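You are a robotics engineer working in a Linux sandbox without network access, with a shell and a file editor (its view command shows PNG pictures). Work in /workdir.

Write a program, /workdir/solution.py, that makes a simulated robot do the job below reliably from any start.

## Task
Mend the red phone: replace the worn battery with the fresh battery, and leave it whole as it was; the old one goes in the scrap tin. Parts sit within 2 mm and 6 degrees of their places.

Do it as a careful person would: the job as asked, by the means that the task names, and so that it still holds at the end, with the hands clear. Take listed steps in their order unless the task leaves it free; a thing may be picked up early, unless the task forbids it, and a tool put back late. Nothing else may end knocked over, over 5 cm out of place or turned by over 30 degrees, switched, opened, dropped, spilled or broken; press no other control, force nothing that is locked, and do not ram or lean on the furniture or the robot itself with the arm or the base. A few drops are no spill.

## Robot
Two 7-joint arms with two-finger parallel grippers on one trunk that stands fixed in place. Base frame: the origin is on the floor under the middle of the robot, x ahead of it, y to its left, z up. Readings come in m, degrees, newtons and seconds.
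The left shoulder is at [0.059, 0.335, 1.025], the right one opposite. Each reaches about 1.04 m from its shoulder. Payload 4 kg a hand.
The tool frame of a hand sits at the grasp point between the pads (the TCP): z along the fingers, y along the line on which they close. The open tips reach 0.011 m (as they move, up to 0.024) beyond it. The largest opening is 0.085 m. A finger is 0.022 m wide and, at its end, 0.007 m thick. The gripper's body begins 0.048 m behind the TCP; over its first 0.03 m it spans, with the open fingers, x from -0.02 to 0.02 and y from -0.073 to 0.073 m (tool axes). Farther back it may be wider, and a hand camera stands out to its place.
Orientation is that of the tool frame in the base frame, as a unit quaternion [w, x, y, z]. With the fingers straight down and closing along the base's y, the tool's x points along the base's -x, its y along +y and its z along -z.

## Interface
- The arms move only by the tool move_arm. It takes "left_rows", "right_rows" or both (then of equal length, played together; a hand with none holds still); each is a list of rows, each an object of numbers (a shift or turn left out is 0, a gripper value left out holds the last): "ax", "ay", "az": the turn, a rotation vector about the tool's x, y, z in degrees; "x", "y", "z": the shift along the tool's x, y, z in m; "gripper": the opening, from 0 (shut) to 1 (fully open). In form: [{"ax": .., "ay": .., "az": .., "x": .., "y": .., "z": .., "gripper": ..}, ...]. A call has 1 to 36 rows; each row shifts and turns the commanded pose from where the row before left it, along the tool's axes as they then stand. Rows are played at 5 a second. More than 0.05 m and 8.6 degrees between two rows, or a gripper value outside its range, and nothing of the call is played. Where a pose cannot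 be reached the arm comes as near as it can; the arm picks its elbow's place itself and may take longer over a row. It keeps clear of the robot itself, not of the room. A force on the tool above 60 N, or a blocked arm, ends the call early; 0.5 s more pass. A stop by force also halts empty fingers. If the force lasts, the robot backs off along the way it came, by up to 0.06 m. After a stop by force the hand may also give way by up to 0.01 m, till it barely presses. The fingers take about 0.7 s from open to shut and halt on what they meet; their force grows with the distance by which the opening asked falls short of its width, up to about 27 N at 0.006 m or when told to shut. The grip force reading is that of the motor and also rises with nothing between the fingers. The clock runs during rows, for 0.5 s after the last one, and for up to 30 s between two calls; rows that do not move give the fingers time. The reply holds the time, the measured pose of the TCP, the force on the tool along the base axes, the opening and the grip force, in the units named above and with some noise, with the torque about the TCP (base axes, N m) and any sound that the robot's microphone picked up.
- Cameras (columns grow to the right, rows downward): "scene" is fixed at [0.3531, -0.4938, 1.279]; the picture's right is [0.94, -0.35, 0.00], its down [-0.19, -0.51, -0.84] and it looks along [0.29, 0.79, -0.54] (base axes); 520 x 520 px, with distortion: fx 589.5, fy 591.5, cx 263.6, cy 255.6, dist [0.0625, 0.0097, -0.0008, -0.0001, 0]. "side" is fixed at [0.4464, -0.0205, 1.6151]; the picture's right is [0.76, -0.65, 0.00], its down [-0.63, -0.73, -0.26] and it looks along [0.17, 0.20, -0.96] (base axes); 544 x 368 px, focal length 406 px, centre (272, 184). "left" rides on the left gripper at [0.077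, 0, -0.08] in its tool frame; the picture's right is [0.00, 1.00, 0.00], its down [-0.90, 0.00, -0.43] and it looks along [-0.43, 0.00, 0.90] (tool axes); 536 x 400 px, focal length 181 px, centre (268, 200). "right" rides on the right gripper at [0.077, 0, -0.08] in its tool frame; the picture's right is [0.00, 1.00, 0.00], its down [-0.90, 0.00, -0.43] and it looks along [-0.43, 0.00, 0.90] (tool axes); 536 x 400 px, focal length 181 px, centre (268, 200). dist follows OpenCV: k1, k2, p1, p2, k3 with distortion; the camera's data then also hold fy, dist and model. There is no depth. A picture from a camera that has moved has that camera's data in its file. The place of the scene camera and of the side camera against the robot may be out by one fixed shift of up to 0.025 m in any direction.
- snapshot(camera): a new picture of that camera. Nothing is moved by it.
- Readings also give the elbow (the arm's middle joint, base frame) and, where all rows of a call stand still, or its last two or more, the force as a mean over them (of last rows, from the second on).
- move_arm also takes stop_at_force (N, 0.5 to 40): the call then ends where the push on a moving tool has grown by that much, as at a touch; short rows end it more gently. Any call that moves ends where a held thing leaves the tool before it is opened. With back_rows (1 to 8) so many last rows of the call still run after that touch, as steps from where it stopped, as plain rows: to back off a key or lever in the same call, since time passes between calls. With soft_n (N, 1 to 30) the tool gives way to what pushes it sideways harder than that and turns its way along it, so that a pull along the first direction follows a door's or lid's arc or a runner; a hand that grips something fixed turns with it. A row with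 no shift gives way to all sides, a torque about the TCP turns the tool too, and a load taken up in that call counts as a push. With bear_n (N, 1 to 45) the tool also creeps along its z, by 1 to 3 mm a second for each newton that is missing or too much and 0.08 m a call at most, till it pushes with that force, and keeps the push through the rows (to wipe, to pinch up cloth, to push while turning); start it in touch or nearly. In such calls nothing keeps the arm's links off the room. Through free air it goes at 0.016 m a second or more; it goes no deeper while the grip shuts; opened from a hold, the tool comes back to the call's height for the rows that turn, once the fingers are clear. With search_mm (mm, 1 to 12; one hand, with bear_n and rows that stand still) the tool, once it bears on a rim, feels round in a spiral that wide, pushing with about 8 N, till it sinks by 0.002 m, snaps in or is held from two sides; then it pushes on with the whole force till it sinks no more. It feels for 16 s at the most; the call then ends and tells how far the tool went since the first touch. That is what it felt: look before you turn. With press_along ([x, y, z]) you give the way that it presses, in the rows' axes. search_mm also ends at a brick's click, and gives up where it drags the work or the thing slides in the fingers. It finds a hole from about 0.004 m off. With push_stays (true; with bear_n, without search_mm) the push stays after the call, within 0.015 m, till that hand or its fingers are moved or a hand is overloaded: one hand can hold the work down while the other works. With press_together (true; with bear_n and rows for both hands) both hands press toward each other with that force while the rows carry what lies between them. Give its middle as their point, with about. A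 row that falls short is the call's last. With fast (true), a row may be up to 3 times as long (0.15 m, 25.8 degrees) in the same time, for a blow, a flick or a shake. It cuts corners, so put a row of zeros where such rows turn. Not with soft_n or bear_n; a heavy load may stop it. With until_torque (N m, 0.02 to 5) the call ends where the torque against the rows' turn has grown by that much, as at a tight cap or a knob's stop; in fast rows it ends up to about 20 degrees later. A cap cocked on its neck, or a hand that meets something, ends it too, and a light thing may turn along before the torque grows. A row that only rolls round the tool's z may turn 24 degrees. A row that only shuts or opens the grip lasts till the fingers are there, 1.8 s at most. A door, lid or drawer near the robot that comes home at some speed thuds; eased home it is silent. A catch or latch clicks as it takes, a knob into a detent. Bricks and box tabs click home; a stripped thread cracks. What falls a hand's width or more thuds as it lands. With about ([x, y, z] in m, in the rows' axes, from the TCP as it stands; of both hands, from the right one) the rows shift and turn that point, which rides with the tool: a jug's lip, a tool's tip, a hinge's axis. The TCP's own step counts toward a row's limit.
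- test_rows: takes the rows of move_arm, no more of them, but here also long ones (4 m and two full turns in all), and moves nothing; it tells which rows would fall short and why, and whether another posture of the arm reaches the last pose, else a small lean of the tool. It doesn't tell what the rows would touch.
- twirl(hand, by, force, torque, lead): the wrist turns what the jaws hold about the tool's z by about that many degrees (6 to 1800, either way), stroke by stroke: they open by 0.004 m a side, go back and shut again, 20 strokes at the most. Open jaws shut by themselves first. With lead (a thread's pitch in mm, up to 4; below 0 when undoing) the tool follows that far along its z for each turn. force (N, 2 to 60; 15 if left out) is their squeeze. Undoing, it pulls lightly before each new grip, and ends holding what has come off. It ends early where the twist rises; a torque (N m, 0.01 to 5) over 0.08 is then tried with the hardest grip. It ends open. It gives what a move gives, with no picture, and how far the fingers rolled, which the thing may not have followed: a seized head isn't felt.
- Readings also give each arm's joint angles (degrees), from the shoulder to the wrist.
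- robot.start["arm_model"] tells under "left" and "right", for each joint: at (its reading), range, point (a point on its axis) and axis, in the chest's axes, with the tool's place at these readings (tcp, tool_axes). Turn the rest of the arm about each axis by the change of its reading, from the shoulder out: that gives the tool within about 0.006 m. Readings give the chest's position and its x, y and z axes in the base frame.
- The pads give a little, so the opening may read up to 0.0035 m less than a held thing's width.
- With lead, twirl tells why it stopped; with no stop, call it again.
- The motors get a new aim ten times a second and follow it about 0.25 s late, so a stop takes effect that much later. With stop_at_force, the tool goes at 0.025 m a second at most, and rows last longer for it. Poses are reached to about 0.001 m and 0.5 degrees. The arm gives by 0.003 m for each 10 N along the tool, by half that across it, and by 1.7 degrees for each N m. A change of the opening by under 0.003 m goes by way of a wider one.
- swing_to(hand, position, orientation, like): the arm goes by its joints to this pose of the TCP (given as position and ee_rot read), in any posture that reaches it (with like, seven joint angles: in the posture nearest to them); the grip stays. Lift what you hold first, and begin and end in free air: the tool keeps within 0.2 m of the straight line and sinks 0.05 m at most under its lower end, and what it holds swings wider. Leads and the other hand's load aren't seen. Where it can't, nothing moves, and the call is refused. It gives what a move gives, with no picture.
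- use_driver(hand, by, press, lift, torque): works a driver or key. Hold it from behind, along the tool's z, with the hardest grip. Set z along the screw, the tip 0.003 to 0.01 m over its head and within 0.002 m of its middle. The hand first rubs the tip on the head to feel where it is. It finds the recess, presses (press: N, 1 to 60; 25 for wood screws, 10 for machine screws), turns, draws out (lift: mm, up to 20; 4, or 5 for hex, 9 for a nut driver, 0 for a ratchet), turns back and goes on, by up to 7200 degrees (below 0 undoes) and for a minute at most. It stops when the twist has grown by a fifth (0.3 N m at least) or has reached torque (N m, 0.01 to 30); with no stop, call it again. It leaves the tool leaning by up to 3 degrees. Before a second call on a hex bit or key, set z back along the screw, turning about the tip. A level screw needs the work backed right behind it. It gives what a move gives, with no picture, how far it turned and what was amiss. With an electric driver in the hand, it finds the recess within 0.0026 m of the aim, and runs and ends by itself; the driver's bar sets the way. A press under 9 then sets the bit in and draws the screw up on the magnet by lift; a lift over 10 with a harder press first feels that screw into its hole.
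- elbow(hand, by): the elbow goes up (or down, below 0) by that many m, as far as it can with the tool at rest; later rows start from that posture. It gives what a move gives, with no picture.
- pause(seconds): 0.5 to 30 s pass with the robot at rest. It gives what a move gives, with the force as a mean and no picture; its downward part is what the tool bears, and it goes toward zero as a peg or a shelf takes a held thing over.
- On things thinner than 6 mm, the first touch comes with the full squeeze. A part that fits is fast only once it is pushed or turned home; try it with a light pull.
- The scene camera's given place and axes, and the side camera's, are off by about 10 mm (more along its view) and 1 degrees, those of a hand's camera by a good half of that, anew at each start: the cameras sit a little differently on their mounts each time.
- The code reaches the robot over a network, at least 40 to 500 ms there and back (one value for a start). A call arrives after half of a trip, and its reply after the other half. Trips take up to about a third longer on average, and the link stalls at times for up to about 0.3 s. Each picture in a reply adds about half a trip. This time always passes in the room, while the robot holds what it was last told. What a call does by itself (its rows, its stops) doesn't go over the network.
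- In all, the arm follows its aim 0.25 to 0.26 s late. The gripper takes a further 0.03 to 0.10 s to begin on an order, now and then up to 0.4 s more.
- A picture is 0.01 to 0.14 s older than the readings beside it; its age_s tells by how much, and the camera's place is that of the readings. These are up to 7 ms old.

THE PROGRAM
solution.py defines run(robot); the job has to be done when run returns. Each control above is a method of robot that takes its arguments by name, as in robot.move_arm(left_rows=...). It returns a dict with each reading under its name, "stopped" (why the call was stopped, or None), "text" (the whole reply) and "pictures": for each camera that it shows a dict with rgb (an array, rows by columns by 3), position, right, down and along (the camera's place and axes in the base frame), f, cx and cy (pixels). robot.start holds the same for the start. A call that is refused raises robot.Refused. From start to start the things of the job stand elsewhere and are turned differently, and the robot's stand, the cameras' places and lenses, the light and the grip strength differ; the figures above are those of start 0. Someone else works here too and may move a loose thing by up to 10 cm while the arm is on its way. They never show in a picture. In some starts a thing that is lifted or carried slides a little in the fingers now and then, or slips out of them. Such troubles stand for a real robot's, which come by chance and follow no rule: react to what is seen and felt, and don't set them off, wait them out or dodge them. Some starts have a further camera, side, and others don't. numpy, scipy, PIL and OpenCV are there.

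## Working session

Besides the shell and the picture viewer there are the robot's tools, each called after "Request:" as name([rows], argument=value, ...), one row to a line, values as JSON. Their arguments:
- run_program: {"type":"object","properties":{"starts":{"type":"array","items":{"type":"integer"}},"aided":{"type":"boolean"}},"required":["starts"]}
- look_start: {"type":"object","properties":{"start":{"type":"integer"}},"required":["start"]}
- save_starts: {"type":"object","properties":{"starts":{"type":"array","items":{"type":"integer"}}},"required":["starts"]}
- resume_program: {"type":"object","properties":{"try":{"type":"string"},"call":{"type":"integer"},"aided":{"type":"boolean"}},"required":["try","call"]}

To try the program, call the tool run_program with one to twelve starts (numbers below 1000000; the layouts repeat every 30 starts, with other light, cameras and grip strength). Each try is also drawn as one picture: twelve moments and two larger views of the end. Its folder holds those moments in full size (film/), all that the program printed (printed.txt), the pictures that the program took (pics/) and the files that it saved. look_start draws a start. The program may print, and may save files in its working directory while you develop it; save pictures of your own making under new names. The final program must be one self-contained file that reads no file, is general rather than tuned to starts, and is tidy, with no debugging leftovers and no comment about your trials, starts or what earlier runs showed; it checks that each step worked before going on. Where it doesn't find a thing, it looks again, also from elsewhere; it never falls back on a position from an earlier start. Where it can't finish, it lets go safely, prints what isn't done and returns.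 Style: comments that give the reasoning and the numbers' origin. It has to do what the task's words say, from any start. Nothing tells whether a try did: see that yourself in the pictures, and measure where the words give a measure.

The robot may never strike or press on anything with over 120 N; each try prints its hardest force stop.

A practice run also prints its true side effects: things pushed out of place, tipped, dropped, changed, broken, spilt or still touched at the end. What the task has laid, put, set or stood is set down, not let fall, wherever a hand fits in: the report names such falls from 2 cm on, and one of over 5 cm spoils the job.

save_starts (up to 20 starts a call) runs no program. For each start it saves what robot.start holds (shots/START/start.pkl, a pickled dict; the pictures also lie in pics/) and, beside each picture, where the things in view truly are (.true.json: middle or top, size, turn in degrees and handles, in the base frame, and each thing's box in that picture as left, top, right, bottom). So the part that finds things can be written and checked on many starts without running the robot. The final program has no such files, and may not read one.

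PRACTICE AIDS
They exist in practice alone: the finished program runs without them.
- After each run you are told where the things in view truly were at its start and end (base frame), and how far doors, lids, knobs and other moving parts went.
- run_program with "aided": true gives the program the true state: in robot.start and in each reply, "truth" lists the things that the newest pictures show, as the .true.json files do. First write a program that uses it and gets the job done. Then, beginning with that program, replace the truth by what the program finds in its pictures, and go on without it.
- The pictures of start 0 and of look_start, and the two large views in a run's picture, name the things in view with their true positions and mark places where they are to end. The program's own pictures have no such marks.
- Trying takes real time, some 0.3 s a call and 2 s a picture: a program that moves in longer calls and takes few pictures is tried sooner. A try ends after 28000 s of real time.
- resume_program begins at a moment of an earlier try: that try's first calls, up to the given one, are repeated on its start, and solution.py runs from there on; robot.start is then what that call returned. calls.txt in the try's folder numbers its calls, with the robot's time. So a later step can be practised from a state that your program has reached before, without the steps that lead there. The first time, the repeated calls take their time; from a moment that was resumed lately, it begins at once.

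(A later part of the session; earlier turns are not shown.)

```bash
cd /workdir/dev && cat -n p_job.py | sed -n 260,480p; cat build.sh dbg.py drop.py common.py ed.py ev.sh crop.py
```

```text
   260	
   261	    def grip(self, part, pose, place, where, span):
   262	        """Tries a grip on a part that is to go to a place. Tells whether it holds."""
   263	        arm = self.arm
   264	        turned = wrapped(self.grip_yaw(pose @ where) - yaw_of(pose @ where))
   265	        upright = where @ pointing_down((0, 0, tip_reach(span) - part.bite), turned)
   266	        # The hand takes up half of a slope here, and the other half when it lays the part level.
   267	        slope = np.degrees(np.arcsin((pose @ upright)[2, 0]))
   268	        ends = (raised(end @ upright, 30 * MM) for end in (pose, self.facing(place, upright)))
   269	        pitch = least_pitch(*ends, wanted=slope / 2)
   270	        # Pitched fingers are raised by what the corner of their tips hangs lower.
   271	        tips = (0, 0, 11 * MM * np.sin(np.radians(abs(pitch))) - part.bite)
   272	        goal = pose @ where @ pointing_down(tips, turned, pitch) @ frame((0, 0, -tip_reach(span)))
   273	        if not self.reach_round(part, pose, goal, span):
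   274	            return False
   275	        # Shut in one go, the tips can ride up over a thin edge.
   276	        arm.set_gap(span + 3 * MM, span - 1 * MM, span - 4.5 * MM, span - SQUEEZE)
   277	        if abs(arm.gap - span) > 3 * MM:
   278	            raise Mishap(f"the fingers missed the {part.name}")
   279	        self.held, self.span, self.gripped_at, self.in_hand = part, span, arm.pose, inverse(arm.pose) @ pose
   280	        return True
   281	
   282	    def slide(self, part, pose, shift):
   283	        """Draws a part along under the fingertips."""
   284	        above = self.tips_over(pose, 15 * MM)
   285	        self.approach(above)
   286	        self.arm.move(above, step=10 * MM, gap=PRESSING_GAP, stop_at=4)
   287	        if self.arm.feel_down(20 * MM):
   288	            self.arm.draw(shift)
   289	            self.last_seen[part] = frame(shift) @ pose
   290	
   291	    def pick(self, part, pose, place, grips):
   292	        """Pulls a part straight up, by the first grip that has room. Tells whether one had."""
   293	        if part.period == 180:
   294	            pose = pose @ spin(wrapped(self.grip_yaw(pose) - yaw_of(pose)))
   295	        if not any(self.grip(part, pose, place, *grip) for grip in grips):
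   296	            return False
   297	        # The catches let go at under 10 N; a much harder pull means that something is caught.
   298	        if self.arm.move(raised(self.arm.aim, 10 * MM), step=2 * MM, stop_at=20):
   299	            self.check_grip()
   300	            raise Mishap(f"the {part.name} does not come up")
   301	        self.rise()
   302	        self.measure_grip()
   303	        return True
   304	
   305	    def bring(self, pose, **options):
   306	        """Moves the held part to a pose. Tells whether it was stopped on the way."""
   307	        stopped = self.arm.move(pose @ inverse(self.in_hand), **options)
   308	        self.check_grip()
   309	        return stopped
   310	
   311	    def bring_over(self, place):
   312	        """Carries the held part to above a place, at travelling height, and sees how it sits."""
   313	        self.rise()
   314	        here, height = self.arm.pose @ self.in_hand, self.bench + TRAVEL_HEIGHT + self.held.thickness
   315	        # A part that slips askew over the phone's edge lands badly, so it is turned clear of the phone.
   316	        near, far = sorted((here, place), key=lambda pose: distance(pose, self.phone))
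   317	        if distance(near, self.phone) < 20 * MM and abs(wrapped(yaw_of(far) - yaw_of(near), 180)) > 20:
   318	            self.bring(self.facing(level((*far[:2, 3], height), yaw_of(self.phone)), inverse(self.in_hand)))
   319	        self.bring(raised(place, height - place[2, 3]))
   320	        self.measure_grip()
   321	
   322	    def height_over(self, pose):
   323	        return (self.arm.pose @ self.in_hand)[2, 3] - pose[2, 3]
   324	
   325	    def release(self):
   326	        part = self.held
   327	        self.last_seen[part] = levelled(self.arm.pose @ self.in_hand)
   328	        self.held = None
   329	        self.arm.set_gap(self.span + FINGER_PLAY)
   330	        self.rise()
   331	
   332	    def let_go(self):
   333	        """After a mishap: puts back what is still between the fingers, opens them and rises."""
   334	        if self.held and self.arm.gap > self.span - 3 * MM:
   335	            origin = self.gripped_at
   336	            if distance(origin, self.arm.pose) > 5 * MM:
   337	                self.rise()
   338	                self.arm.move(raised(origin, self.arm.aim[2, 3] - origin[2, 3]))
   339	            self.arm.move(raised(origin, -5 * MM), step=2 * MM, stop_at=3)
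   340	        if self.held:
   341	            self.release()
   342	        elif self.arm.tip_height < self.bench + TRAVEL_HEIGHT:
   343	            self.arm.set_gap(min(self.arm.gap + FINGER_PLAY, OPEN))
   344	            self.rise()
   345	
   346	    def set_down(self, place):
   347	        """Carries the held part to a resting place, and lets go once it is borne at that height."""
   348	        part, place = self.held, self.facing(place, inverse(self.in_hand))
   349	        self.bring_over(place)
   350	        touched = self.bring(raised(place, 6 * MM), step=5 * MM, stop_at=4) or self.arm.feel_down(12 * MM)
   351	        self.check_grip()
   352	        if not touched or abs(self.height_over(place)) > 2.2 * MM:
   353	            raise Mishap(f"the place for the {part.name} does not feel as it looked")
   354	        self.release()
   355	        return self.see(part)
   356	
   357	    def see(self, part):
   358	        """The part's pose, if it lies about where it was last let go."""
   359	        pose = self.last_seen[part]
   360	        view = self.look_over(pose, self.grip_yaw(pose))
   361	        found = part.find(view, pose, radius=20 * MM, turn=18)
   362	        if found is None:
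   363	            raise Mishap(f"the {part.name} is not where it was put")
   364	        # One view tells the distance poorly: slide along the line of sight to the height felt.
   365	        ray = found[:3, 3] - view.eye[:3, 3]
   366	        return frame(ray * (pose[2, 3] - found[2, 3]) / ray[2]) @ found
   367	
   368	    # ---- The steps ----
   369	
   370	    def on_bench(self, part, pose):
   371	        return tilt_of(pose) < 1 and abs(pose[2, 3] - part.thickness - self.bench) < 2 * MM
   372	
   373	    def in_tin(self, pose):
   374	        inside = np.abs(WORN.corners(inverse(self.tin) @ pose, 0)[:, :2]) < TIN_HALF_SIZE + 3 * MM
   375	        return inside.all() and pose[2, 3] < self.bench + 20 * MM
   376	
   377	    def move_to_open(self, part, pose):
   378	        """Lays a part on the open bench by any grip. If none has room, it is drawn that way first."""
   379	        bench = self.map_bench(part, pose)
   380	        spot = bench.spot(part)
   381	        if spot is None or not self.pick(part, pose, spot, part.grips(pose)):
   382	            self.slide(part, pose, bench.way_out(part, pose))
   383	            raise Mishap(f"the fingers found no room round the {part.name}")
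   384	        return self.set_down(spot)
   385	
   386	    def take(self, part, pose, place):
   387	        """Picks a part up squarely across its middle. One that leans or is hemmed in is moved first."""
   388	        square = [(frame(), part.width)]
   389	        if tilt_of(pose) > 12 or not self.pick(part, pose, place, square):
   390	            self.move_to_open(part, pose)
   391	            if not self.pick(part, self.locate(part), place, square):
   392	                raise Mishap(f"the fingers found no room beside the {part.name}")
   393	
   394	    def lay_aside(self, part):
   395	        pose = self.locate(part)
   396	        if not self.on_bench(part, pose):
   397	            self.move_to_open(part, pose)
   398	
   399	    def scrap(self, part):
   400	        self.locate_tin(self.survey())
   401	        pose = self.locate(part)
   402	        if self.in_tin(pose):
   403	            return
   404	        # In the middle of the tin, the battery and the fingers fit at any turn.
   405	        middle = self.tin[:3, 3] + (0, 0, part.thickness)
   406	        place = level(middle, max(yaw_of(self.phone), least_yaw(middle)))
   407	        self.take(part, pose, place)
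   408	        pose = self.set_down(place)
   409	        # The tin is loose, and may have been moved meanwhile.
   410	        self.locate_tin(self.survey())
   411	        if not self.in_tin(pose):
   412	            raise Mishap(f"the {part.name} is not in the tin")
   413	
   414	    def put_on(self, part):
   415	        arm, seat = self.arm, self.phone @ part.seat
   416	        self.take(part, self.locate(part), seat)
   417	        self.bring_over(seat)
   418	        arm.latched = False
   419	        # A seat takes a part from about 1 mm off. After two misses, try a little to each side.
   420	        for nudge in ((0, 0), (0, 0), (0.7, 0), (-0.7, 0), (0, 0.6), (0, -0.6)):
   421	            target = seat @ frame((*np.array(nudge) * MM, 0))
   422	            self.bring(raised(target, 9 * MM), step=5 * MM)
   423	            self.measure_grip()
   424	            self.bring(raised(target, 9 * MM))
   425	            self.bring(raised(target, -3 * MM), step=1.5 * MM, stop_at=3)
   426	            if not arm.latched:
   427	                arm.press()
   428	                self.check_grip()
   429	            # So near its seat without a snap, it is the fingertips that bear: press it home after.
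   430	            if arm.latched or self.height_over(seat) < 1 * MM:
   431	                break
   432	        self.release()
   433	        # Opening the fingers can pop a part loose again, so it is always pressed home.
   434	        height = self.press_on(seat)
   435	        pose = self.see(part)
   436	        if height is None or abs(height - seat[2, 3]) > 1 * MM or not arm.latched:
   437	            raise Mishap(f"the {part.name} did not snap home")
   438	        if distance(pose, seat) > 2 * MM or abs(wrapped(yaw_of(pose) - yaw_of(seat), part.period)) > 3:
   439	            raise Mishap(f"the {part.name} sits askew")
   440	
   441	    def withdraw(self):
   442	        self.let_go()
   443	        if self.phone is not None:
   444	            self.look_from(self.phone[:3, 3] + (-0.12, 0.05, 0.18), 0)
   445	
   446	
   447	def run(robot):
   448	    repair = Repair(robot)
   449	    steps = [("take off the back shell", repair.lay_aside, SHELL),
   450	             ("take off the strap", repair.lay_aside, STRAP),
   451	             ("put the worn battery in the scrap tin", repair.scrap, WORN),
   452	             ("put in the fresh battery", repair.put_on, FRESH),
   453	             ("put on the strap", repair.put_on, STRAP),
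   454	             ("put on the back shell", repair.put_on, SHELL)]
   455	    try:
   456	        repair.get_ready()
   457	        while steps:
   458	            words, step, part = steps[0]
   459	            for _ in range(TRIES):
   460	                try:
   461	                    step(part)
   462	                    break
   463	                except Mishap as mishap:
   464	                    print(f"To {words}: {mishap}.")
   465	                    repair.let_go()
   466	            else:
   467	                raise Stuck(f"{TRIES} goes failed")
   468	            steps.pop(0)
   469	        print("The phone is mended.")
   470	    except (Stuck, robot.Refused) as reason:
   471	        print(f"Stopped: {reason}. Not done: {'; '.join(words for words, _, _ in steps)}.")
   472	    repair.withdraw()
#!/bin/sh
cd /workdir/dev; cat p_base.py p_view.py p_parts.py p_arm.py p_job.py > final.py
if [ "$1" = final ]; then cp final.py ../solution.py; else cat final.py dbg.py $2 > ../solution.py; fi
python3 -m py_compile ../solution.py


# ======================= development only =======================
import pickle as _pickle, time as _time, traceback as _tb, builtins as _b
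_LOG = open('log.txt', 'w'); _SHOTS = []; _ST = {'truth': {}, 't': 0, 'n': 0, 'emax': 0, 'rep': None}
def _log(*a): _b.print('%6.1f #%d' % (_ST['t'], _ST['n']), *a, file=_LOG, flush=True)
def print(*a):
    _log('PRINT', *a)
    if not a[0].startswith('To '): _b.print(*a)
_NAMES = {SHELL: 'red back shell', STRAP: 'battery strap', WORN: 'worn battery', FRESH: 'fresh battery'}
def _p(T): return 'None' if T is None else '(%.1f %.1f %.1f y%.1f t%.1f)' % (*T[:3, 3] * 1000, yaw_of(T), tilt_of(T))
def _true(part):
    t = _ST['truth'].get(_NAMES[part])
    return '' if not t else 'true(%d %d %.1f y%d t%d)' % (round(t['centre'][0] * 1000), round(t['centre'][1] * 1000), t['centre'][2] * 1000 + part.thickness * 500, t['yaw'] + 90, t['tilt'])
def _hook(r, name, kw): return getattr(r, name)(**kw)
class _Proxy:
    def __init__(s, r): s.r = r; s.start = r.start; s.Refused = r.Refused
    def __getattr__(s, name):
        def call(**kw):
            rep = _hook(s.r, name, kw); _ST['n'] += 1
            if 'time_s' in rep: _ST['t'] = rep['time_s']; _ST['last'] = rep; _ST['emax'] = max(_ST['emax'], rep['left_elbow'][1])
            if _ST['n'] <= 3: _log('elbow', rep['left_elbow'] if 'left_elbow' in rep else '')
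            ex = [l[:90] for l in rep['text'].split('\n') if not l.startswith(('left_', 'right_', 'time_s', 'chest', 'left joints', 'right joints', 'taken'))]
            if ex: _log('     ', name, [l[:17] if 'as much as was asked' in l or 'grew' in l else l for l in ex], rep.get('left_position'), rep.get('left_ft_force'), rep.get('left_finger_gap'))
            if name == 'snapshot':
                t = rep.get('truth') or []
                if isinstance(t, dict): t = t['things']
                _ST['truth'] = {x['name']: x for x in t}
                R = _ST['rep']; pic = dict(rep['pictures'][kw['camera']])
                tag = '/'.join(f.name for f in _tb.extract_stack() if f.name in Repair.__dict__)
                pic.update(rgb=cv2.imencode('.png', pic['rgb'])[1], tag=tag, tool=R.arm.pose.copy(), gap=R.arm.gap, truth=_ST['truth'], held=R.held and R.held.name, in_hand=R.in_hand, n=_ST['n'], mount=R.arm.camera.mount, stated=R.arm.camera.stated, phone=R.phone, bench=R.bench, part=_ST.get('part'))
                _SHOTS.append(pic)
            return rep
        return call
def _wrap(cls, name, show):
    f = getattr(cls, name)
    def g(s, *a, **k):
        r = f(s, *a, **k); _log(name, show(s, r, *a, **k)); return r
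    setattr(cls, name, g)
def _pre(cls, name):
    f = getattr(cls, name)
    def g(s, part, *a):
        _ST['part'] = part.name; _log('==', name, part.name, a, 'elbow max', _ST['emax']); return f(s, part, *a)
    setattr(cls, name, g)
for _n in ('lay_aside', 'scrap', 'put_on'): _pre(Repair, _n)
_wrap(Repair, 'measure_camera', lambda s, r, *a: '%s %s bench %.4f mount %s %s' % (r, _p(s.phone), s.bench, np.round((inverse(s.arm.camera.stated) @ s.arm.camera.mount)[:3, 3] * 1000, 1), _true(SHELL)))
_wrap(Repair, 'locate_tin', lambda s, r, *a: '%s %s' % (_p(s.tin), {k: _ST['truth'].get('tin', {}).get(k) for k in ('top', 'yaw')}))
_wrap(Repair, 'measure', lambda s, r, part, pose: 'from ' + _p(pose) + ' -> ' + _p(r) + _true(part))
_wrap(Repair, 'reach_round', lambda s, r, part, pose, goal, span: '%s span %.0f goal %s deeper %.1f F %.1f' % (r, span * 1000, _p(goal), (inverse(goal) @ s.arm.pose)[2, 3] * 1000, s.arm.push))
_wrap(Arm, 'draw', lambda s, r, shift: '%s to %s' % (np.round(shift * 1000), _p(s.pose)))
_wrap(Repair, 'see', lambda s, r, part: _p(r) + _true(part))
_wrap(Repair, 'measure_grip', lambda s, r: '%s %s hand %s' % (_p(s.arm.pose @ s.in_hand), _true(s.held), np.round(s.in_hand[:3, 3] * 1000, 1)))
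_wrap(Repair, 'press_on', lambda s, r, pose, **k: 'None' if r is None else '%.1f over, latched %d' % ((r - pose[2, 3]) * 1000, s.arm.latched))
_wrap(Repair, 'height_over', lambda s, r, pose: '%.1f at %s F %.1f' % (r * 1000, _p(s.arm.pose @ s.in_hand), s.arm.push))
_wrap(Arm, 'set_gap', lambda s, r, *g: '%.1f at %s tips %.1f F %s' % (s.gap * 1000, _p(s.pose), s.tip_height * 1000, _ST['last']['left_ft_force']))
_wrap(FreeBench, 'spot', lambda s, r, part: _p(r))
_init = Repair.__init__
def _i(s, robot): _init(s, robot); _ST['rep'] = s
Repair.__init__ = _i
_run = run
def run(robot):
    t0 = _time.process_time()
    try: _run(_Proxy(robot))
    finally:
        _log('end; elbow max', _ST['emax'], 'cpu %.0f' % (_time.process_time() - t0)); _pickle.dump(_SHOTS, open('shots.pkl', 'wb'))
# drops the held part at random moments, to practise recovery
import random as _random
_P_DROP = 0.009  # per 3 mm of way
TRIES = 12
def _hook(r, name, kw):
    R = _ST['rep']
    if 'rng' not in _ST: _ST['rng'] = _random.Random(int(abs(r.start['left_position'][0] * 1e7 + r.start['left_ft_force'][0] * 1e3 + r.start['left_ft_force'][1] * 1e2)) + _SEED)
    if name == 'move_arm' and R is not None and R.held and R.arm.gap > R.span - 0.003 and 'left_rows' in kw and not any('gripper' in x for x in kw['left_rows']):
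        rows = [dict(x) for x in kw['left_rows']]
        for k, x in enumerate(rows):
            way = np.linalg.norm([x.get(a, 0) for a in 'xyz'])
            if _ST['rng'].random() < _P_DROP * (0.6 if R.held is SHELL else 1.6) * (np.hypot(x.get('x', 0), x.get('y', 0)) + 0.1 * abs(x.get('z', 0))) / 0.003:
                rows = rows[:k + 2]; rows[k]['gripper'] = (R.span + 0.010) / OPEN
                rep = r.move_arm(**{**kw, 'left_rows': rows})
                rep2 = r.move_arm(left_rows=[{'x': 0.0}] * 2)
                rep3 = r.move_arm(left_rows=[{'gripper': (R.span - 0.008) / OPEN}, {'x': 0.0}])
                t = r.snapshot(camera='scene').get('truth') or []
                t = t['things'] if isinstance(t, dict) else t
                _log('DROP', R.held.name, 'at', rep3['left_position'], [(x['centre'], x['yaw'], x['tilt']) for x in t if x['name'] == _NAMES[R.held]])
                rep3['stopped'] = 'dropped'; rep3['text'] += '\n' + '\n'.join(l for l in (rep['text'] + '\n' + rep2['text']).split('\n') if l.startswith('heard'))
                return rep3
    return getattr(r, name)(**kw)
_SEED = 4
import sys,io,contextlib,time,glob; sys.path.insert(0,'/workdir/dev')
from data import *; from mont import mont
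exec(open('/workdir/dev/final.py').read())
np.set_printoptions(precision=3,suppress=True,linewidth=170)
OLD=['012_start0','012_start3','012_start4','012_start7','012_start17','012_start23','012_start31','012_start41','011_start12']
PARTS={'red back shell':SHELL,'battery strap':STRAP,'worn battery':WORN,'fresh battery':FRESH}
BYNAME={p.name:p for p in PARTS.values()}; TN={p:n for n,p in PARTS.items()}
def tf(p):
    if 'tool' in p: return p['tool']
    T=frame(p['tcp']); T[:3,:3]=p['R']; return T
def vw(p,cam=None):
    if cam is None: cam=Camera(p,tf(p)); cam.mount=p['mount']
    return View(cam,p,tf(p),p['gap'])
def true_pose(p,name):
    t=p['truth'][name]
    return level(np.array(t['centre'])+[0,0,PARTS[name].thickness/2],t['yaw']+90)
def u8(a): return a[::-1,::-1].clip(0,255).astype(np.uint8)
def err(pose,ref,period=360):
    return np.r_[(pose[:3,3]-ref[:3,3])*1000,wrapped(yaw_of(pose)-yaw_of(ref),period),tilt_of(pose)]
def ps(T): return 'None' if T is None else '(%.1f %.1f %.1f y%.1f t%.1f)' % (*T[:3, 3] * 1000, yaw_of(T), tilt_of(T))
def sub(fn, a, b):
    s=open(fn).read(); assert s.count(a)==1, (fn, a, s.count(a)); open(fn,'w').write(s.replace(a,b))
def between(fn, a, b, new):
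    s=open(fn).read(); i=s.index(a); j=s.index(b,i); open(fn,'w').write(s[:i]+new+s[j:])
J,A,P,V,B='p_job.py','p_arm.py','p_parts.py','p_view.py','p_base.py'
#!/bin/sh
for f in /workdir/runs/$1_start*/log.txt; do echo "=== $f" | sed 's/.*_start/== /; s/.log.txt//'; grep -E "DROP|PRINT|left the tool|leant|reach, " $f | grep -v "slipped from" | sed -E 's/^ *[0-9.]+ //; s/PRINT (To [a-z ]*: )?//; s/ +move_arm ..stopped in row ([0-9]+).*left the tool.*.\] \[(0[^]]*)\] \[.*/ NATURAL row \1 at \2/' | cut -c1-130; done
exec(open('/workdir/dev/common.py').read())
# usage: crop.py half scale cols run:part:n0:n1:step ...
half,sc,cols=int(sys.argv[1]),float(sys.argv[2]),int(sys.argv[3]); ims=[]
for a in sys.argv[4:]:
    run,name,n0,n1,st=a.split(':'); name=[k for k in PARTS if name in k][0]; got=[]
    for p in shots(run):
        t=p['truth'].get(name)
        if int(n0)<=p['n']<=int(n1) and t:
            v=vw(p); c=v.pixels(np.array(t['centre'])).round().astype(int)
            if not (0<c[0]<536 and 0<c[1]<400): continue
            im=np.pad(p['rgb'],((half,half),(half,half),(0,0)))[c[1]:c[1]+2*half,c[0]:c[0]+2*half]
            im=cv2.resize(im,None,fx=sc,fy=sc,interpolation=cv2.INTER_CUBIC); cv2.putText(im,'%s %d t%d %s'%(run[:3]+run[9:],p['n'],t['tilt'],p['tag'].split('/')[-3:][0]),(2,14),0,0.45,(255,255,0),1)
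            got.append(im)
    ims+=got[::int(st)]
while len(ims)%cols: ims.append(0*ims[0])
cv2.imwrite('/tmp/m.png',np.vstack([np.hstack(ims[i:i+cols]) for i in range(0,len(ims),cols)])[...,::-1])
```

```bash
cd /workdir/dev && ./build.sh final && mkdir -p bak2 && cp p_*.py bak2/ && wc -l ../solution.py && awk 'length > 120' ../solution.py | wc -l
```

```text
1118 ../solution.py
0
```

Request:
run_program(starts=[120,121,122,123,124,125,126,127,128,129])

```text
start 120: the program ran to its end; ended at 277 s after 141 calls; force stops 0; side effects: none; picture: runs/023_start120/film.png
truly, at the start (base frame, m): red phone body middle [0.678, 0.05, 0.765], turned -90.0 degrees; fresh battery middle [0.614, -0.041, 0.754], turned -96.0 degrees; red back shell middle [0.678, 0.05, 0.768], turned -90.0 degrees; tin top [0.594, 0.21, 0.744], turned -79.0 degrees; door lever middle [0.339, 0.522, 1.021], turned to -0.0 degrees (shut 0.0, open 40.0); scrap tin middle [0.594, 0.21, 0.755], turned -79.0 degrees; new screen middle [0.585, -0.164, 0.753], turned -90.0 degrees; blue phone middle [0.585, -0.256, 0.756], turned -90.0 degrees; battery mat middle [0.614, -0.041, 0.746], turned -96.0 degrees; press parts mat middle [0.662, -0.21, 0.746], turned -90.0 degrees; pressure plate middle [0.739, -0.164, 0.756], turned -90.0 degrees; red phone leaflet middle [0.866, 0.135, 0.885], turned -92.0 degrees
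truly, at the end (base frame, m): red phone body middle [0.678, 0.05, 0.765], turned -90.0 degrees; fresh battery middle [0.614, -0.041, 0.754], turned -96.0 degrees; battery strap middle [0.671, 0.05, 0.767], turned -90.0 degrees; red back shell middle [0.564, 0.073, 0.758], turned -90.0 degrees; worn battery middle [0.671, 0.05, 0.766], turned -90.0 degrees; tin top [0.594, 0.21, 0.744], turned -79.0 degrees; scrap tin middle [0.594, 0.21, 0.755], turned -79.0 degrees; battery mat middle [0.614, -0.041, 0.746], turned -96.0 degrees; red phone leaflet middle [0.866, 0.135, 0.885], turned -92.0 degrees; new screen middle [0.585, -0.164, 0.753], turned -90.0 degrees; blue phone middle [0.585, -0.256, 0.756], turned -90.0 degrees; pressure plate middle [0.739, -0.164, 0.756], turned -90.0 degrees; press parts mat middle [0.662, -0.21, 0.746], turned -90.0 degrees; yellow rubber pad middle [0.739, -0.256, 0.754], turned -90.0 degrees
truly, parts that move: door lever turns from 0 (shut) to 40 (open) degrees: -0 at the start, -0 to -0 on the way, -0 at the end
To take off the back shell: the back shell slipped from the fingers.
To take off the back shell: the fingers found no room round the back shell.
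To take off the back shell: the fingers found no room round the back shell.
To take off the back shell: the fingers found no room round the back shell.
To take off the back shell: the fingers found no room round the back shell.
To take off the back shell: the fingers found no room round the back shell.
To take off the back shell: the fingers found no room round the back shell.
To take off the back shell: the fingers found no room round the back shell.
Stopped: 8 goes failed. Not done: take off the back shell; take off the strap; put the worn battery in the scrap tin; put in the fresh battery; put on the strap; put on the back shell.

start 121: the program ran to its end; ended at 342 s after 187 calls; force stops 0; side effects: none; picture: runs/023_start121/film.png
truly, at the start (base frame, m): red phone body middle [0.678, 0.15, 0.765], turned -90.0 degrees; fresh battery middle [0.724, 0.05, 0.754], turned -88.0 degrees; red back shell middle [0.678, 0.15, 0.768], turned -90.0 degrees; tin top [0.61, 0.263, 0.744], turned -77.0 degrees; door lever middle [0.339, 0.622, 1.021], turned to -0.0 degrees (shut 0.0, open 40.0); scrap tin middle [0.61, 0.263, 0.755], turned -77.0 degrees; new screen middle [0.585, -0.064, 0.753], turned -90.0 degrees; blue phone middle [0.585, -0.156, 0.756], turned -90.0 degrees; red phone leaflet middle [0.878, 0.317, 0.885], turned -91.0 degrees; press parts mat middle [0.662, -0.11, 0.746], turned -90.0 degrees
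truly, at the end (base frame, m): red phone body middle [0.678, 0.15, 0.765], turned -90.0 degrees; fresh battery middle [0.671, 0.15, 0.766], turned -90.0 degrees; red back shell middle [0.678, 0.15, 0.768], turned -90.0 degrees; worn battery middle [0.609, 0.263, 0.746], turned -90.0 degrees; tin top [0.61, 0.263, 0.744], turned -77.0 degrees; scrap tin middle [0.61, 0.263, 0.755], turned -77.0 degrees; battery mat middle [0.724, 0.05, 0.746], turned -88.0 degrees; new screen middle [0.585, -0.064, 0.753], turned -90.0 degrees; red phone leaflet middle [0.878, 0.317, 0.885], turned -91.0 degrees; pressure plate middle [0.739, -0.064, 0.756], turned -90.0 degrees; press parts mat middle [0.662, -0.11, 0.746], turned -90.0 degrees; blue phone middle [0.585, -0.156, 0.756], turned -90.0 degrees; washer mat middle [0.673, -0.473, 0.746], turned -90.0 degrees; yellow rubber pad middle [0.739, -0.156, 0.754], turned -90.0 degrees
truly, parts that move: door lever turns from 0 (shut) to 40 (open) degrees: -0 at the start, -0 to -0 on the way, -0 at the end
The phone is mended.

start 122: the program ran to its end; ended at 344 s after 193 calls; force stops 0; side effects: none; picture: runs/023_start122/film.png
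truly, at the start (base frame, m): red phone body middle [0.678, 0.1, 0.765], turned -90.0 degrees; fresh battery middle [0.636, -0.009, 0.754], turned -83.0 degrees; red back shell middle [0.678, 0.1, 0.768], turned -90.0 degrees; tin top [0.682, 0.232, 0.744], turned -102.0 degrees; door lever middle [0.339, 0.572, 1.021], turned to -0.0 degrees (shut 0.0, open 40.0); new screen middle [0.585, -0.114, 0.753], turned -90.0 degrees; blue phone middle [0.585, -0.206, 0.756], turned -90.0 degrees; scrap tin middle [0.682, 0.232, 0.755], turned -102.0 degrees; battery mat middle [0.636, -0.009, 0.746], turned -83.0 degrees; press parts mat middle [0.662, -0.16, 0.746], turned -90.0 degrees; pressure plate middle [0.739, -0.114, 0.756], turned -90.0 degrees; red phone leaflet middle [0.866, 0.255, 0.885], turned -92.0 degrees; yellow rubber pad middle [0.739, -0.206, 0.754], turned -90.0 degrees
truly, at the end (base frame, m): red phone body middle [0.678, 0.1, 0.765], turned -90.0 degrees; fresh battery middle [0.671, 0.1, 0.766], turned -90.0 degrees; red back shell middle [0.678, 0.1, 0.768], turned -90.0 degrees; worn battery middle [0.68, 0.231, 0.746], turned -90.0 degrees; tin top [0.682, 0.232, 0.744], turned -102.0 degrees; scrap tin middle [0.682, 0.232, 0.755], turned -102.0 degrees; battery mat middle [0.636, -0.009, 0.746], turned -83.0 degrees; new screen middle [0.585, -0.114, 0.753], turned -90.0 degrees; red phone leaflet middle [0.866, 0.255, 0.885], turned -92.0 degrees; blue phone middle [0.585, -0.206, 0.756], turned -90.0 degrees; pressure plate middle [0.739, -0.114, 0.756], turned -90.0 degrees; press parts mat middle [0.662, -0.16, 0.746], turned -90.0 degrees; yellow rubber pad middle [0.739, -0.206, 0.754], turned -90.0 degrees
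truly, parts that move: door lever turns from 0 (shut) to 40 (open) degrees: -0 at the start, -0 to -0 on the way, -0 at the end
The phone is mended.

start 123: the program ran to its end; ended at 593 s after 298 calls; force stops 0; side effects: none; picture: runs/023_start123/film.png
truly, at the start (base frame, m): red phone body middle [0.678, 0.2, 0.765], turned -90.0 degrees; fresh battery middle [0.706, 0.106, 0.754], turned -102.0 degrees; red back shell middle [0.678, 0.2, 0.768], turned -90.0 degrees; tin top [0.63, 0.363, 0.744], turned -95.0 degrees; door lever middle [0.339, 0.672, 1.021], turned to -0.0 degrees (shut 0.0, open 40.0); new screen middle [0.585, -0.014, 0.753], turned -90.0 degrees; blue phone middle [0.585, -0.106, 0.756], turned -90.0 degrees; scrap tin middle [0.63, 0.363, 0.755], turned -95.0 degrees; press parts mat middle [0.662, -0.06, 0.746], turned -90.0 degrees; pressure plate middle [0.739, -0.014, 0.756], turned -90.0 degrees; battery mat middle [0.706, 0.106, 0.746], turned -102.0 degrees
truly, at the end (base frame, m): red phone body middle [0.678, 0.2, 0.765], turned -90.0 degrees; fresh battery middle [0.671, 0.2, 0.766], turned -90.0 degrees; red back shell middle [0.678, 0.2, 0.768], turned -90.0 degrees; worn battery middle [0.631, 0.361, 0.746], turned -82.0 degrees; tin top [0.63, 0.363, 0.744], turned -95.0 degrees; scrap tin middle [0.63, 0.363, 0.755], turned -95.0 degrees; battery mat middle [0.706, 0.106, 0.746], turned -102.0 degrees; red phone leaflet middle [0.861, 0.304, 0.885], turned -92.0 degrees; new screen middle [0.585, -0.014, 0.753], turned -90.0 degrees; pressure plate middle [0.739, -0.014, 0.756], turned -90.0 degrees; press parts mat middle [0.662, -0.06, 0.746], turned -90.0 degrees; blue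 phone middle [0.585, -0.106, 0.756], turned -90.0 degrees; washer mat middle [0.673, -0.423, 0.746], turned -90.0 degrees; yellow rubber pad middle [0.739, -0.106, 0.754], turned -90.0 degrees
truly, parts that move: door lever turns from 0 (shut) to 40 (open) degrees: -0 at the start, -0 to -0 on the way, -0 at the end
To put in the fresh battery: the fresh battery slipped from the fingers.
To put on the strap: the strap slipped from the fingers.
The phone is mended.

start 124: the program ran to its end; ended at 390 s after 181 calls; force stops 0; side effects: none; picture: runs/023_start124/film.png
truly, at the start (base frame, m): red phone body middle [0.728, 0.15, 0.765], turned -90.0 degrees; fresh battery middle [0.722, 0.051, 0.754], turned -98.0 degrees; red back shell middle [0.728, 0.15, 0.768], turned -90.0 degrees; tin top [0.739, 0.32, 0.744], turned -117.0 degrees; new screen middle [0.635, -0.064, 0.753], turned -90.0 degrees; blue phone middle [0.635, -0.156, 0.756], turned -90.0 degrees; press parts mat middle [0.712, -0.11, 0.746], turned -90.0 degrees; battery mat middle [0.722, 0.051, 0.746], turned -98.0 degrees; pressure plate middle [0.789, -0.064, 0.756], turned -90.0 degrees; yellow rubber pad middle [0.789, -0.156, 0.754], turned -90.0 degrees; scrap tin middle [0.739, 0.32, 0.755], turned -117.0 degrees
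truly, at the end (base frame, m): red phone body middle [0.728, 0.15, 0.765], turned -90.0 degrees; fresh battery middle [0.721, 0.15, 0.766], turned -90.0 degrees; red back shell middle [0.728, 0.15, 0.768], turned -90.0 degrees; worn battery middle [0.736, 0.318, 0.746], turned -86.0 degrees; tin top [0.739, 0.32, 0.744], turned -117.0 degrees; scrap tin middle [0.739, 0.32, 0.755], turned -117.0 degrees; battery mat middle [0.722, 0.051, 0.746], turned -98.0 degrees; new screen middle [0.635, -0.064, 0.753], turned -90.0 degrees; red phone leaflet middle [0.927, 0.28, 0.885], turned -90.0 degrees; pressure plate middle [0.789, -0.064, 0.756], turned -90.0 degrees; press parts mat middle [0.712, -0.11, 0.746], turned -90.0 degrees; blue phone middle [0.635, -0.156, 0.756], turned -90.0 degrees; yellow rubber pad middle [0.789, -0.156, 0.754], turned -90.0 degrees
The phone is mended.

start 125: the program ran to its end; ended at 398 s after 201 calls; force stops 0; side effects: none; picture: runs/023_start125/film.png
truly, at the start (base frame, m): red phone body middle [0.678, 0.15, 0.765], turned -90.0 degrees; fresh battery middle [0.627, 0.053, 0.754], turned -94.0 degrees; red back shell middle [0.678, 0.15, 0.768], turned -90.0 degrees; tin top [0.661, 0.31, 0.744], turned -100.0 degrees; door lever middle [0.339, 0.622, 1.021], turned to -0.0 degrees (shut 0.0, open 40.0); new screen middle [0.585, -0.064, 0.753], turned -90.0 degrees; blue phone middle [0.585, -0.156, 0.756], turned -90.0 degrees; battery mat middle [0.627, 0.053, 0.746], turned -94.0 degrees; press parts mat middle [0.662, -0.11, 0.746], turned -90.0 degrees; pressure plate middle [0.739, -0.064, 0.756], turned -90.0 degrees; yellow rubber pad middle [0.739, -0.156, 0.754], turned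 -90.0 degrees; scrap tin middle [0.661, 0.31, 0.755], turned -100.0 degrees
truly, at the end (base frame, m): red phone body middle [0.678, 0.15, 0.765], turned -90.0 degrees; fresh battery middle [0.671, 0.15, 0.766], turned -90.0 degrees; red back shell middle [0.678, 0.15, 0.768], turned -90.0 degrees; worn battery middle [0.659, 0.309, 0.746], turned -88.0 degrees; tin top [0.661, 0.31, 0.744], turned -100.0 degrees; scrap tin middle [0.661, 0.31, 0.755], turned -100.0 degrees; battery mat middle [0.627, 0.053, 0.746], turned -94.0 degrees; red phone leaflet middle [0.861, 0.246, 0.885], turned -93.0 degrees; new screen middle [0.585, -0.064, 0.753], turned -90.0 degrees; pressure plate middle [0.739, -0.064, 0.756], turned -90.0 degrees; press parts mat middle [0.662, -0.11, 0.746], turned -90.0 degrees; blue phone middle [0.585, -0.156, 0.756], turned -90.0 degrees; washer mat middle [0.673, -0.473, 0.746], turned -90.0 degrees; yellow rubber pad middle [0.739, -0.156, 0.754], turned -90.0 degrees
truly, parts that move: door lever turns from 0 (shut) to 40 (open) degrees: -0 at the start, -0 to -0 on the way, -0 at the end
The phone is mended.

start 126: the program ran to its end; ended at 349 s after 194 calls; force stops 0; side effects: none; picture: runs/023_start126/film.png
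truly, at the start (base frame, m): red phone body middle [0.678, 0.1, 0.765], turned -90.0 degrees; fresh battery middle [0.715, 0.005, 0.754], turned -101.0 degrees; red back shell middle [0.678, 0.1, 0.768], turned -90.0 degrees; tin top [0.699, 0.254, 0.744], turned -101.0 degrees; scrap tin middle [0.699, 0.254, 0.755], turned -101.0 degrees; new screen middle [0.585, -0.114, 0.753], turned -90.0 degrees; red phone leaflet middle [0.874, 0.21, 0.885], turned -90.0 degrees; blue phone middle [0.585, -0.206, 0.756], turned -90.0 degrees; press parts mat middle [0.662, -0.16, 0.746], turned -90.0 degrees; battery mat middle [0.715, 0.005, 0.746], turned -101.0 degrees; pressure plate middle [0.739, -0.114, 0.756], turned -90.0 degrees; yellow rubber pad middle [0.739, -0.206, 0.754], turned -90.0 degrees
truly, at the end (base frame, m): red phone body middle [0.678, 0.1, 0.765], turned -90.0 degrees; fresh battery middle [0.671, 0.1, 0.766], turned -90.0 degrees; red back shell middle [0.678, 0.1, 0.768], turned -90.0 degrees; worn battery middle [0.697, 0.251, 0.746], turned -90.0 degrees; tin top [0.699, 0.254, 0.744], turned -101.0 degrees; scrap tin middle [0.699, 0.254, 0.755], turned -101.0 degrees; battery mat middle [0.715, 0.005, 0.746], turned -101.0 degrees; red phone leaflet middle [0.874, 0.21, 0.885], turned -90.0 degrees; new screen middle [0.585, -0.114, 0.753], turned -90.0 degrees; blue phone middle [0.585, -0.206, 0.756], turned -90.0 degrees; pressure plate middle [0.739, -0.114, 0.756], turned -90.0 degrees; press parts mat middle [0.662, -0.16, 0.746], turned -90.0 degrees; yellow rubber pad middle [0.739, -0.206, 0.754], turned -90.0 degrees
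The phone is mended.

start 127: the program ran to its end; ended at 417 s after 183 calls; force stops 0; side effects: none; picture: runs/023_start127/film.png
truly, at the start (base frame, m): red phone body middle [0.678, 0.2, 0.765], turned -90.0 degrees; fresh battery middle [0.63, 0.104, 0.754], turned -99.0 degrees; red back shell middle [0.678, 0.2, 0.768], turned -90.0 degrees; tin top [0.655, 0.325, 0.744], turned -69.0 degrees; scrap tin middle [0.655, 0.325, 0.755], turned -69.0 degrees; door lever middle [0.339, 0.672, 1.021], turned to -0.0 degrees (shut 0.0, open 40.0); new screen middle [0.585, -0.014, 0.753], turned -90.0 degrees; blue phone middle [0.585, -0.106, 0.756], turned -90.0 degrees; battery mat middle [0.63, 0.104, 0.746], turned -99.0 degrees; red phone leaflet middle [0.862, 0.266, 0.885], turned -93.0 degrees; press parts mat middle [0.662, -0.06, 0.746], turned -90.0 degrees
truly, at the end (base frame, m): red phone body middle [0.678, 0.2, 0.765], turned -90.0 degrees; fresh battery middle [0.671, 0.2, 0.766], turned -90.0 degrees; red back shell middle [0.678, 0.2, 0.768], turned -90.0 degrees; worn battery middle [0.654, 0.325, 0.746], turned -86.0 degrees; tin top [0.655, 0.325, 0.744], turned -69.0 degrees; scrap tin middle [0.655, 0.325, 0.755], turned -69.0 degrees; battery mat middle [0.63, 0.104, 0.746], turned -99.0 degrees; red phone leaflet middle [0.862, 0.266, 0.885], turned -93.0 degrees; new screen middle [0.585, -0.014, 0.753], turned -90.0 degrees; pressure plate middle [0.739, -0.014, 0.756], turned -90.0 degrees; press parts mat middle [0.662, -0.06, 0.746], turned -90.0 degrees; blue phone middle [0.585, -0.106, 0.756], turned -90.0 degrees; washer mat middle [0.673, -0.423, 0.746], turned -90.0 degrees; yellow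 rubber pad middle [0.739, -0.106, 0.754], turned -90.0 degrees
truly, parts that move: door lever turns from 0 (shut) to 40 (open) degrees: -0 at the start, -0 to -0 on the way, -0 at the end
The phone is mended.

start 128: the program ran to its end; ended at 358 s after 194 calls; force stops 0; side effects: none; picture: runs/023_start128/film.png
truly, at the start (base frame, m): red phone body middle [0.678, 0.1, 0.765], turned -90.0 degrees; fresh battery middle [0.671, 0.003, 0.754], turned -90.0 degrees; red back shell middle [0.678, 0.1, 0.768], turned -90.0 degrees; tin top [0.632, 0.215, 0.744], turned -81.0 degrees; new screen middle [0.585, -0.114, 0.753], turned -90.0 degrees; blue phone middle [0.585, -0.206, 0.756], turned -90.0 degrees; door lever middle [0.339, 0.572, 1.021], turned to -0.0 degrees (shut 0.0, open 40.0); press parts mat middle [0.662, -0.16, 0.746], turned -90.0 degrees; battery mat middle [0.671, 0.003, 0.746], turned -90.0 degrees; pressure plate middle [0.739, -0.114, 0.756], turned -90.0 degrees; yellow rubber pad middle [0.739, -0.206, 0.754], turned -90.0 degrees; scrap tin middle [0.632, 0.215, 0.755], turned -81.0 degrees; red phone leaflet middle [0.867, 0.159, 0.885], turned -92.0 degrees; screen press leaflet middle [0.882, -0.345, 0.885], turned -90.0 degrees
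truly, at the end (base frame, m): red phone body middle [0.678, 0.1, 0.765], turned -90.0 degrees; fresh battery middle [0.671, 0.1, 0.766], turned -90.0 degrees; red back shell middle [0.678, 0.1, 0.768], turned -90.0 degrees; worn battery middle [0.631, 0.216, 0.746], turned -90.0 degrees; tin top [0.632, 0.215, 0.744], turned -81.0 degrees; scrap tin middle [0.632, 0.215, 0.755], turned -81.0 degrees; battery mat middle [0.671, 0.003, 0.746], turned -90.0 degrees; red phone leaflet middle [0.867, 0.159, 0.885], turned -92.0 degrees; new screen middle [0.585, -0.114, 0.753], turned -90.0 degrees; blue phone middle [0.585, -0.206, 0.756], turned -90.0 degrees; pressure plate middle [0.739, -0.114, 0.756], turned -90.0 degrees; press parts mat middle [0.662, -0.16, 0.746], turned -90.0 degrees; yellow rubber pad middle [0.739, -0.206, 0.754], turned -90.0 degrees
truly, parts that move: door lever turns from 0 (shut) to 40 (open) degrees: -0 at the start, -0 to -0 on the way, -0 at the end
The phone is mended.

start 129: the program ran to its end; ended at 333 s after 188 calls; force stops 0; side effects: none; picture: runs/023_start129/film.png
truly, at the start (base frame, m): red phone body middle [0.728, 0.15, 0.765], turned -90.0 degrees; fresh battery middle [0.691, 0.048, 0.754], turned -99.0 degrees; red back shell middle [0.728, 0.15, 0.768], turned -90.0 degrees; tin top [0.673, 0.312, 0.744], turned -64.0 degrees; scrap tin middle [0.673, 0.312, 0.755], turned -64.0 degrees; blue phone middle [0.635, -0.156, 0.756], turned -90.0 degrees; new screen middle [0.635, -0.064, 0.753], turned -90.0 degrees; battery mat middle [0.691, 0.048, 0.746], turned -99.0 degrees; red phone leaflet middle [0.909, 0.219, 0.885], turned -89.0 degrees; press parts mat middle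 [0.712, -0.11, 0.746], turned -90.0 degrees
truly, at the end (base frame, m): red phone body middle [0.728, 0.15, 0.765], turned -90.0 degrees; fresh battery middle [0.721, 0.15, 0.766], turned -90.0 degrees; red back shell middle [0.728, 0.15, 0.768], turned -90.0 degrees; worn battery middle [0.673, 0.313, 0.746], turned -87.0 degrees; tin top [0.673, 0.312, 0.744], turned -64.0 degrees; scrap tin middle [0.673, 0.312, 0.755], turned -64.0 degrees; battery mat middle [0.691, 0.048, 0.746], turned -99.0 degrees; red phone leaflet middle [0.909, 0.219, 0.885], turned -89.0 degrees; new screen middle [0.635, -0.064, 0.753], turned -90.0 degrees; pressure plate middle [0.789, -0.064, 0.756], turned -90.0 degrees; press parts mat middle [0.712, -0.11, 0.746], turned -90.0 degrees; blue phone middle [0.635, -0.156, 0.756], turned -90.0 degrees; yellow rubber pad middle [0.789, -0.156, 0.754], turned -90.0 degrees
The phone is mended.
```

View /workdir/runs/023_start120/film.png

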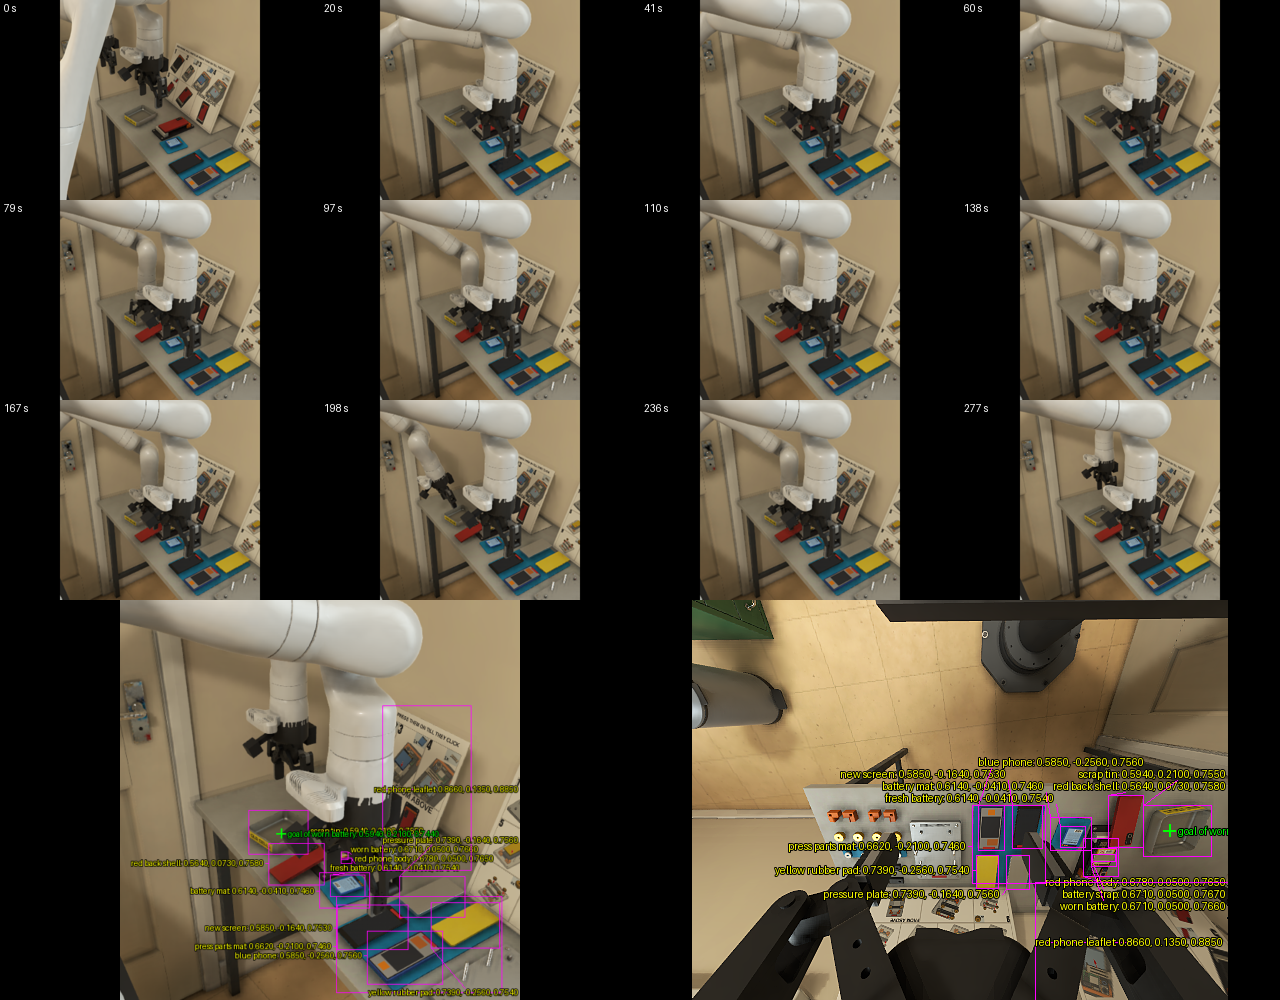

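```bash
cd /workdir/runs/023_start120 && ls . film pics | head -80; sed -n 20,75p calls.txt | cut -c1-220
```

```text
.:
calls.txt
film
film.png
pics
printed.txt
solution.py

film:
00_0s.png
01_20s.png
02_41s.png
03_60s.png
04_79s.png
05_97s.png
06_110s.png
07_138s.png
08_167s.png
09_198s.png
10_236s.png
11_277s.png

pics:
000_left.json
000_left.png
000_right.json
000_right.png
000_scene.json
000_scene.png
000_side.json
000_side.png
005_left.json
005_left.png
008_left.json
008_left.png
010_left.json
010_left.png
020_left.json
020_left.png
022_left.json
022_left.png
024_left.json
024_left.png
027_left.json
027_left.png
029_left.json
029_left.png
032_left.json
032_left.png
034_left.json
034_left.png
037_left.json
037_left.png
039_left.json
039_left.png
043_left.json
043_left.png
050_left.json
050_left.png
055_left.json
055_left.png
057_left.json
057_left.png
060_left.json
060_left.png
062_left.json
062_left.png
073_left.json
073_left.png
076_left.json
076_left.png
078_left.json
078_left.png
080_left.json
080_left.png
090_left.json
090_left.png
093_left.json
093_left.png
095_left.json
20 40.5 s move_arm
21 40.6 s snapshot
22 43.4 s move_arm
23 43.4 s snapshot
24 46.9 s move_arm
25 47.0 s snapshot
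26 50.2 s move_arm
27 50.3 s snapshot
28 53.5 s move_arm
29 53.5 s snapshot
30 56.4 s move_arm
31 56.5 s snapshot
32 60.4 s move_arm
33 63.1 s move_arm
34 63.2 s snapshot
35 65.7 s move_arm
36 68.0 s move_arm
37 70.4 s move_arm
38 71.8 s move_arm
39 71.9 s snapshot
40 73.8 s move_arm
41 75.4 s move_arm
42 78.6 s move_arm
43 78.7 s snapshot
44 81.9 s move_arm
45 82.0 s snapshot
46 84.8 s move_arm
47 84.8 s snapshot
48 87.7 s move_arm
49 87.8 s snapshot
50 91.1 s move_arm
51 93.8 s move_arm
52 96.8 s move_arm
53 100.0 s move_arm
54 101.6 s move_arm
55 103.1 s move_arm
56 106.7 s move_arm
57 106.8 s snapshot
58 110.3 s move_arm
59 110.4 s snapshot
60 113.1 s move_arm
61 113.2 s snapshot
62 116.0 s move_arm
63 116.1 s snapshot
64 119.4 s move_arm
65 122.1 s move_arm
66 125.1 s move_arm
67 128.3 s move_arm
68 129.8 s move_arm
69 131.4 s move_arm
70 134.8 s move_arm
71 134.9 s snapshot
72 138.1 s move_arm
73 138.2 s snapshot
74 141.1 s move_arm
75 141.1 s snapshot
```

```bash
cd /workdir/dev && ./build.sh dev
```

```text
(no output)
```

Request:
run_program(starts=[120], aided=true)

```text
start 120: the program ran to its end; ended at 361 s after 207 calls; force stops 0; side effects: none; picture: runs/024_start120/film.png
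truly, at the start (base frame, m): red phone body middle [0.678, 0.05, 0.765], turned -90.0 degrees; fresh battery middle [0.614, -0.041, 0.754], turned -96.0 degrees; red back shell middle [0.678, 0.05, 0.768], turned -90.0 degrees; tin top [0.594, 0.21, 0.744], turned -79.0 degrees; door lever middle [0.339, 0.522, 1.021], turned to -0.0 degrees (shut 0.0, open 40.0); scrap tin middle [0.594, 0.21, 0.755], turned -79.0 degrees; new screen middle [0.585, -0.164, 0.753], turned -90.0 degrees; blue phone middle [0.585, -0.256, 0.756], turned -90.0 degrees; battery mat middle [0.614, -0.041, 0.746], turned -96.0 degrees; press parts mat middle [0.662, -0.21, 0.746], turned -90.0 degrees; pressure plate middle [0.739, -0.164, 0.756], turned -90.0 degrees; red phone leaflet middle [0.866, 0.135, 0.885], turned -92.0 degrees
truly, at the end (base frame, m): red phone body middle [0.678, 0.05, 0.765], turned -90.0 degrees; fresh battery middle [0.671, 0.05, 0.766], turned -90.0 degrees; red back shell middle [0.678, 0.05, 0.768], turned -90.0 degrees; worn battery middle [0.592, 0.208, 0.746], turned -90.0 degrees; tin top [0.594, 0.21, 0.744], turned -79.0 degrees; scrap tin middle [0.594, 0.21, 0.755], turned -79.0 degrees; battery mat middle [0.614, -0.041, 0.746], turned -96.0 degrees; red phone leaflet middle [0.866, 0.135, 0.885], turned -92.0 degrees; new screen middle [0.585, -0.164, 0.753], turned -90.0 degrees; blue phone middle [0.585, -0.256, 0.756], turned -90.0 degrees; pressure plate middle [0.739, -0.164, 0.756], turned -90.0 degrees; press parts mat middle [0.662, -0.21, 0.746], turned -90.0 degrees; yellow rubber pad middle [0.739, -0.256, 0.754], turned -90.0 degrees
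truly, parts that move: door lever turns from 0 (shut) to 40 (open) degrees: -0 at the start, -0 to -0 on the way, -0 at the end
The phone is mended.
```

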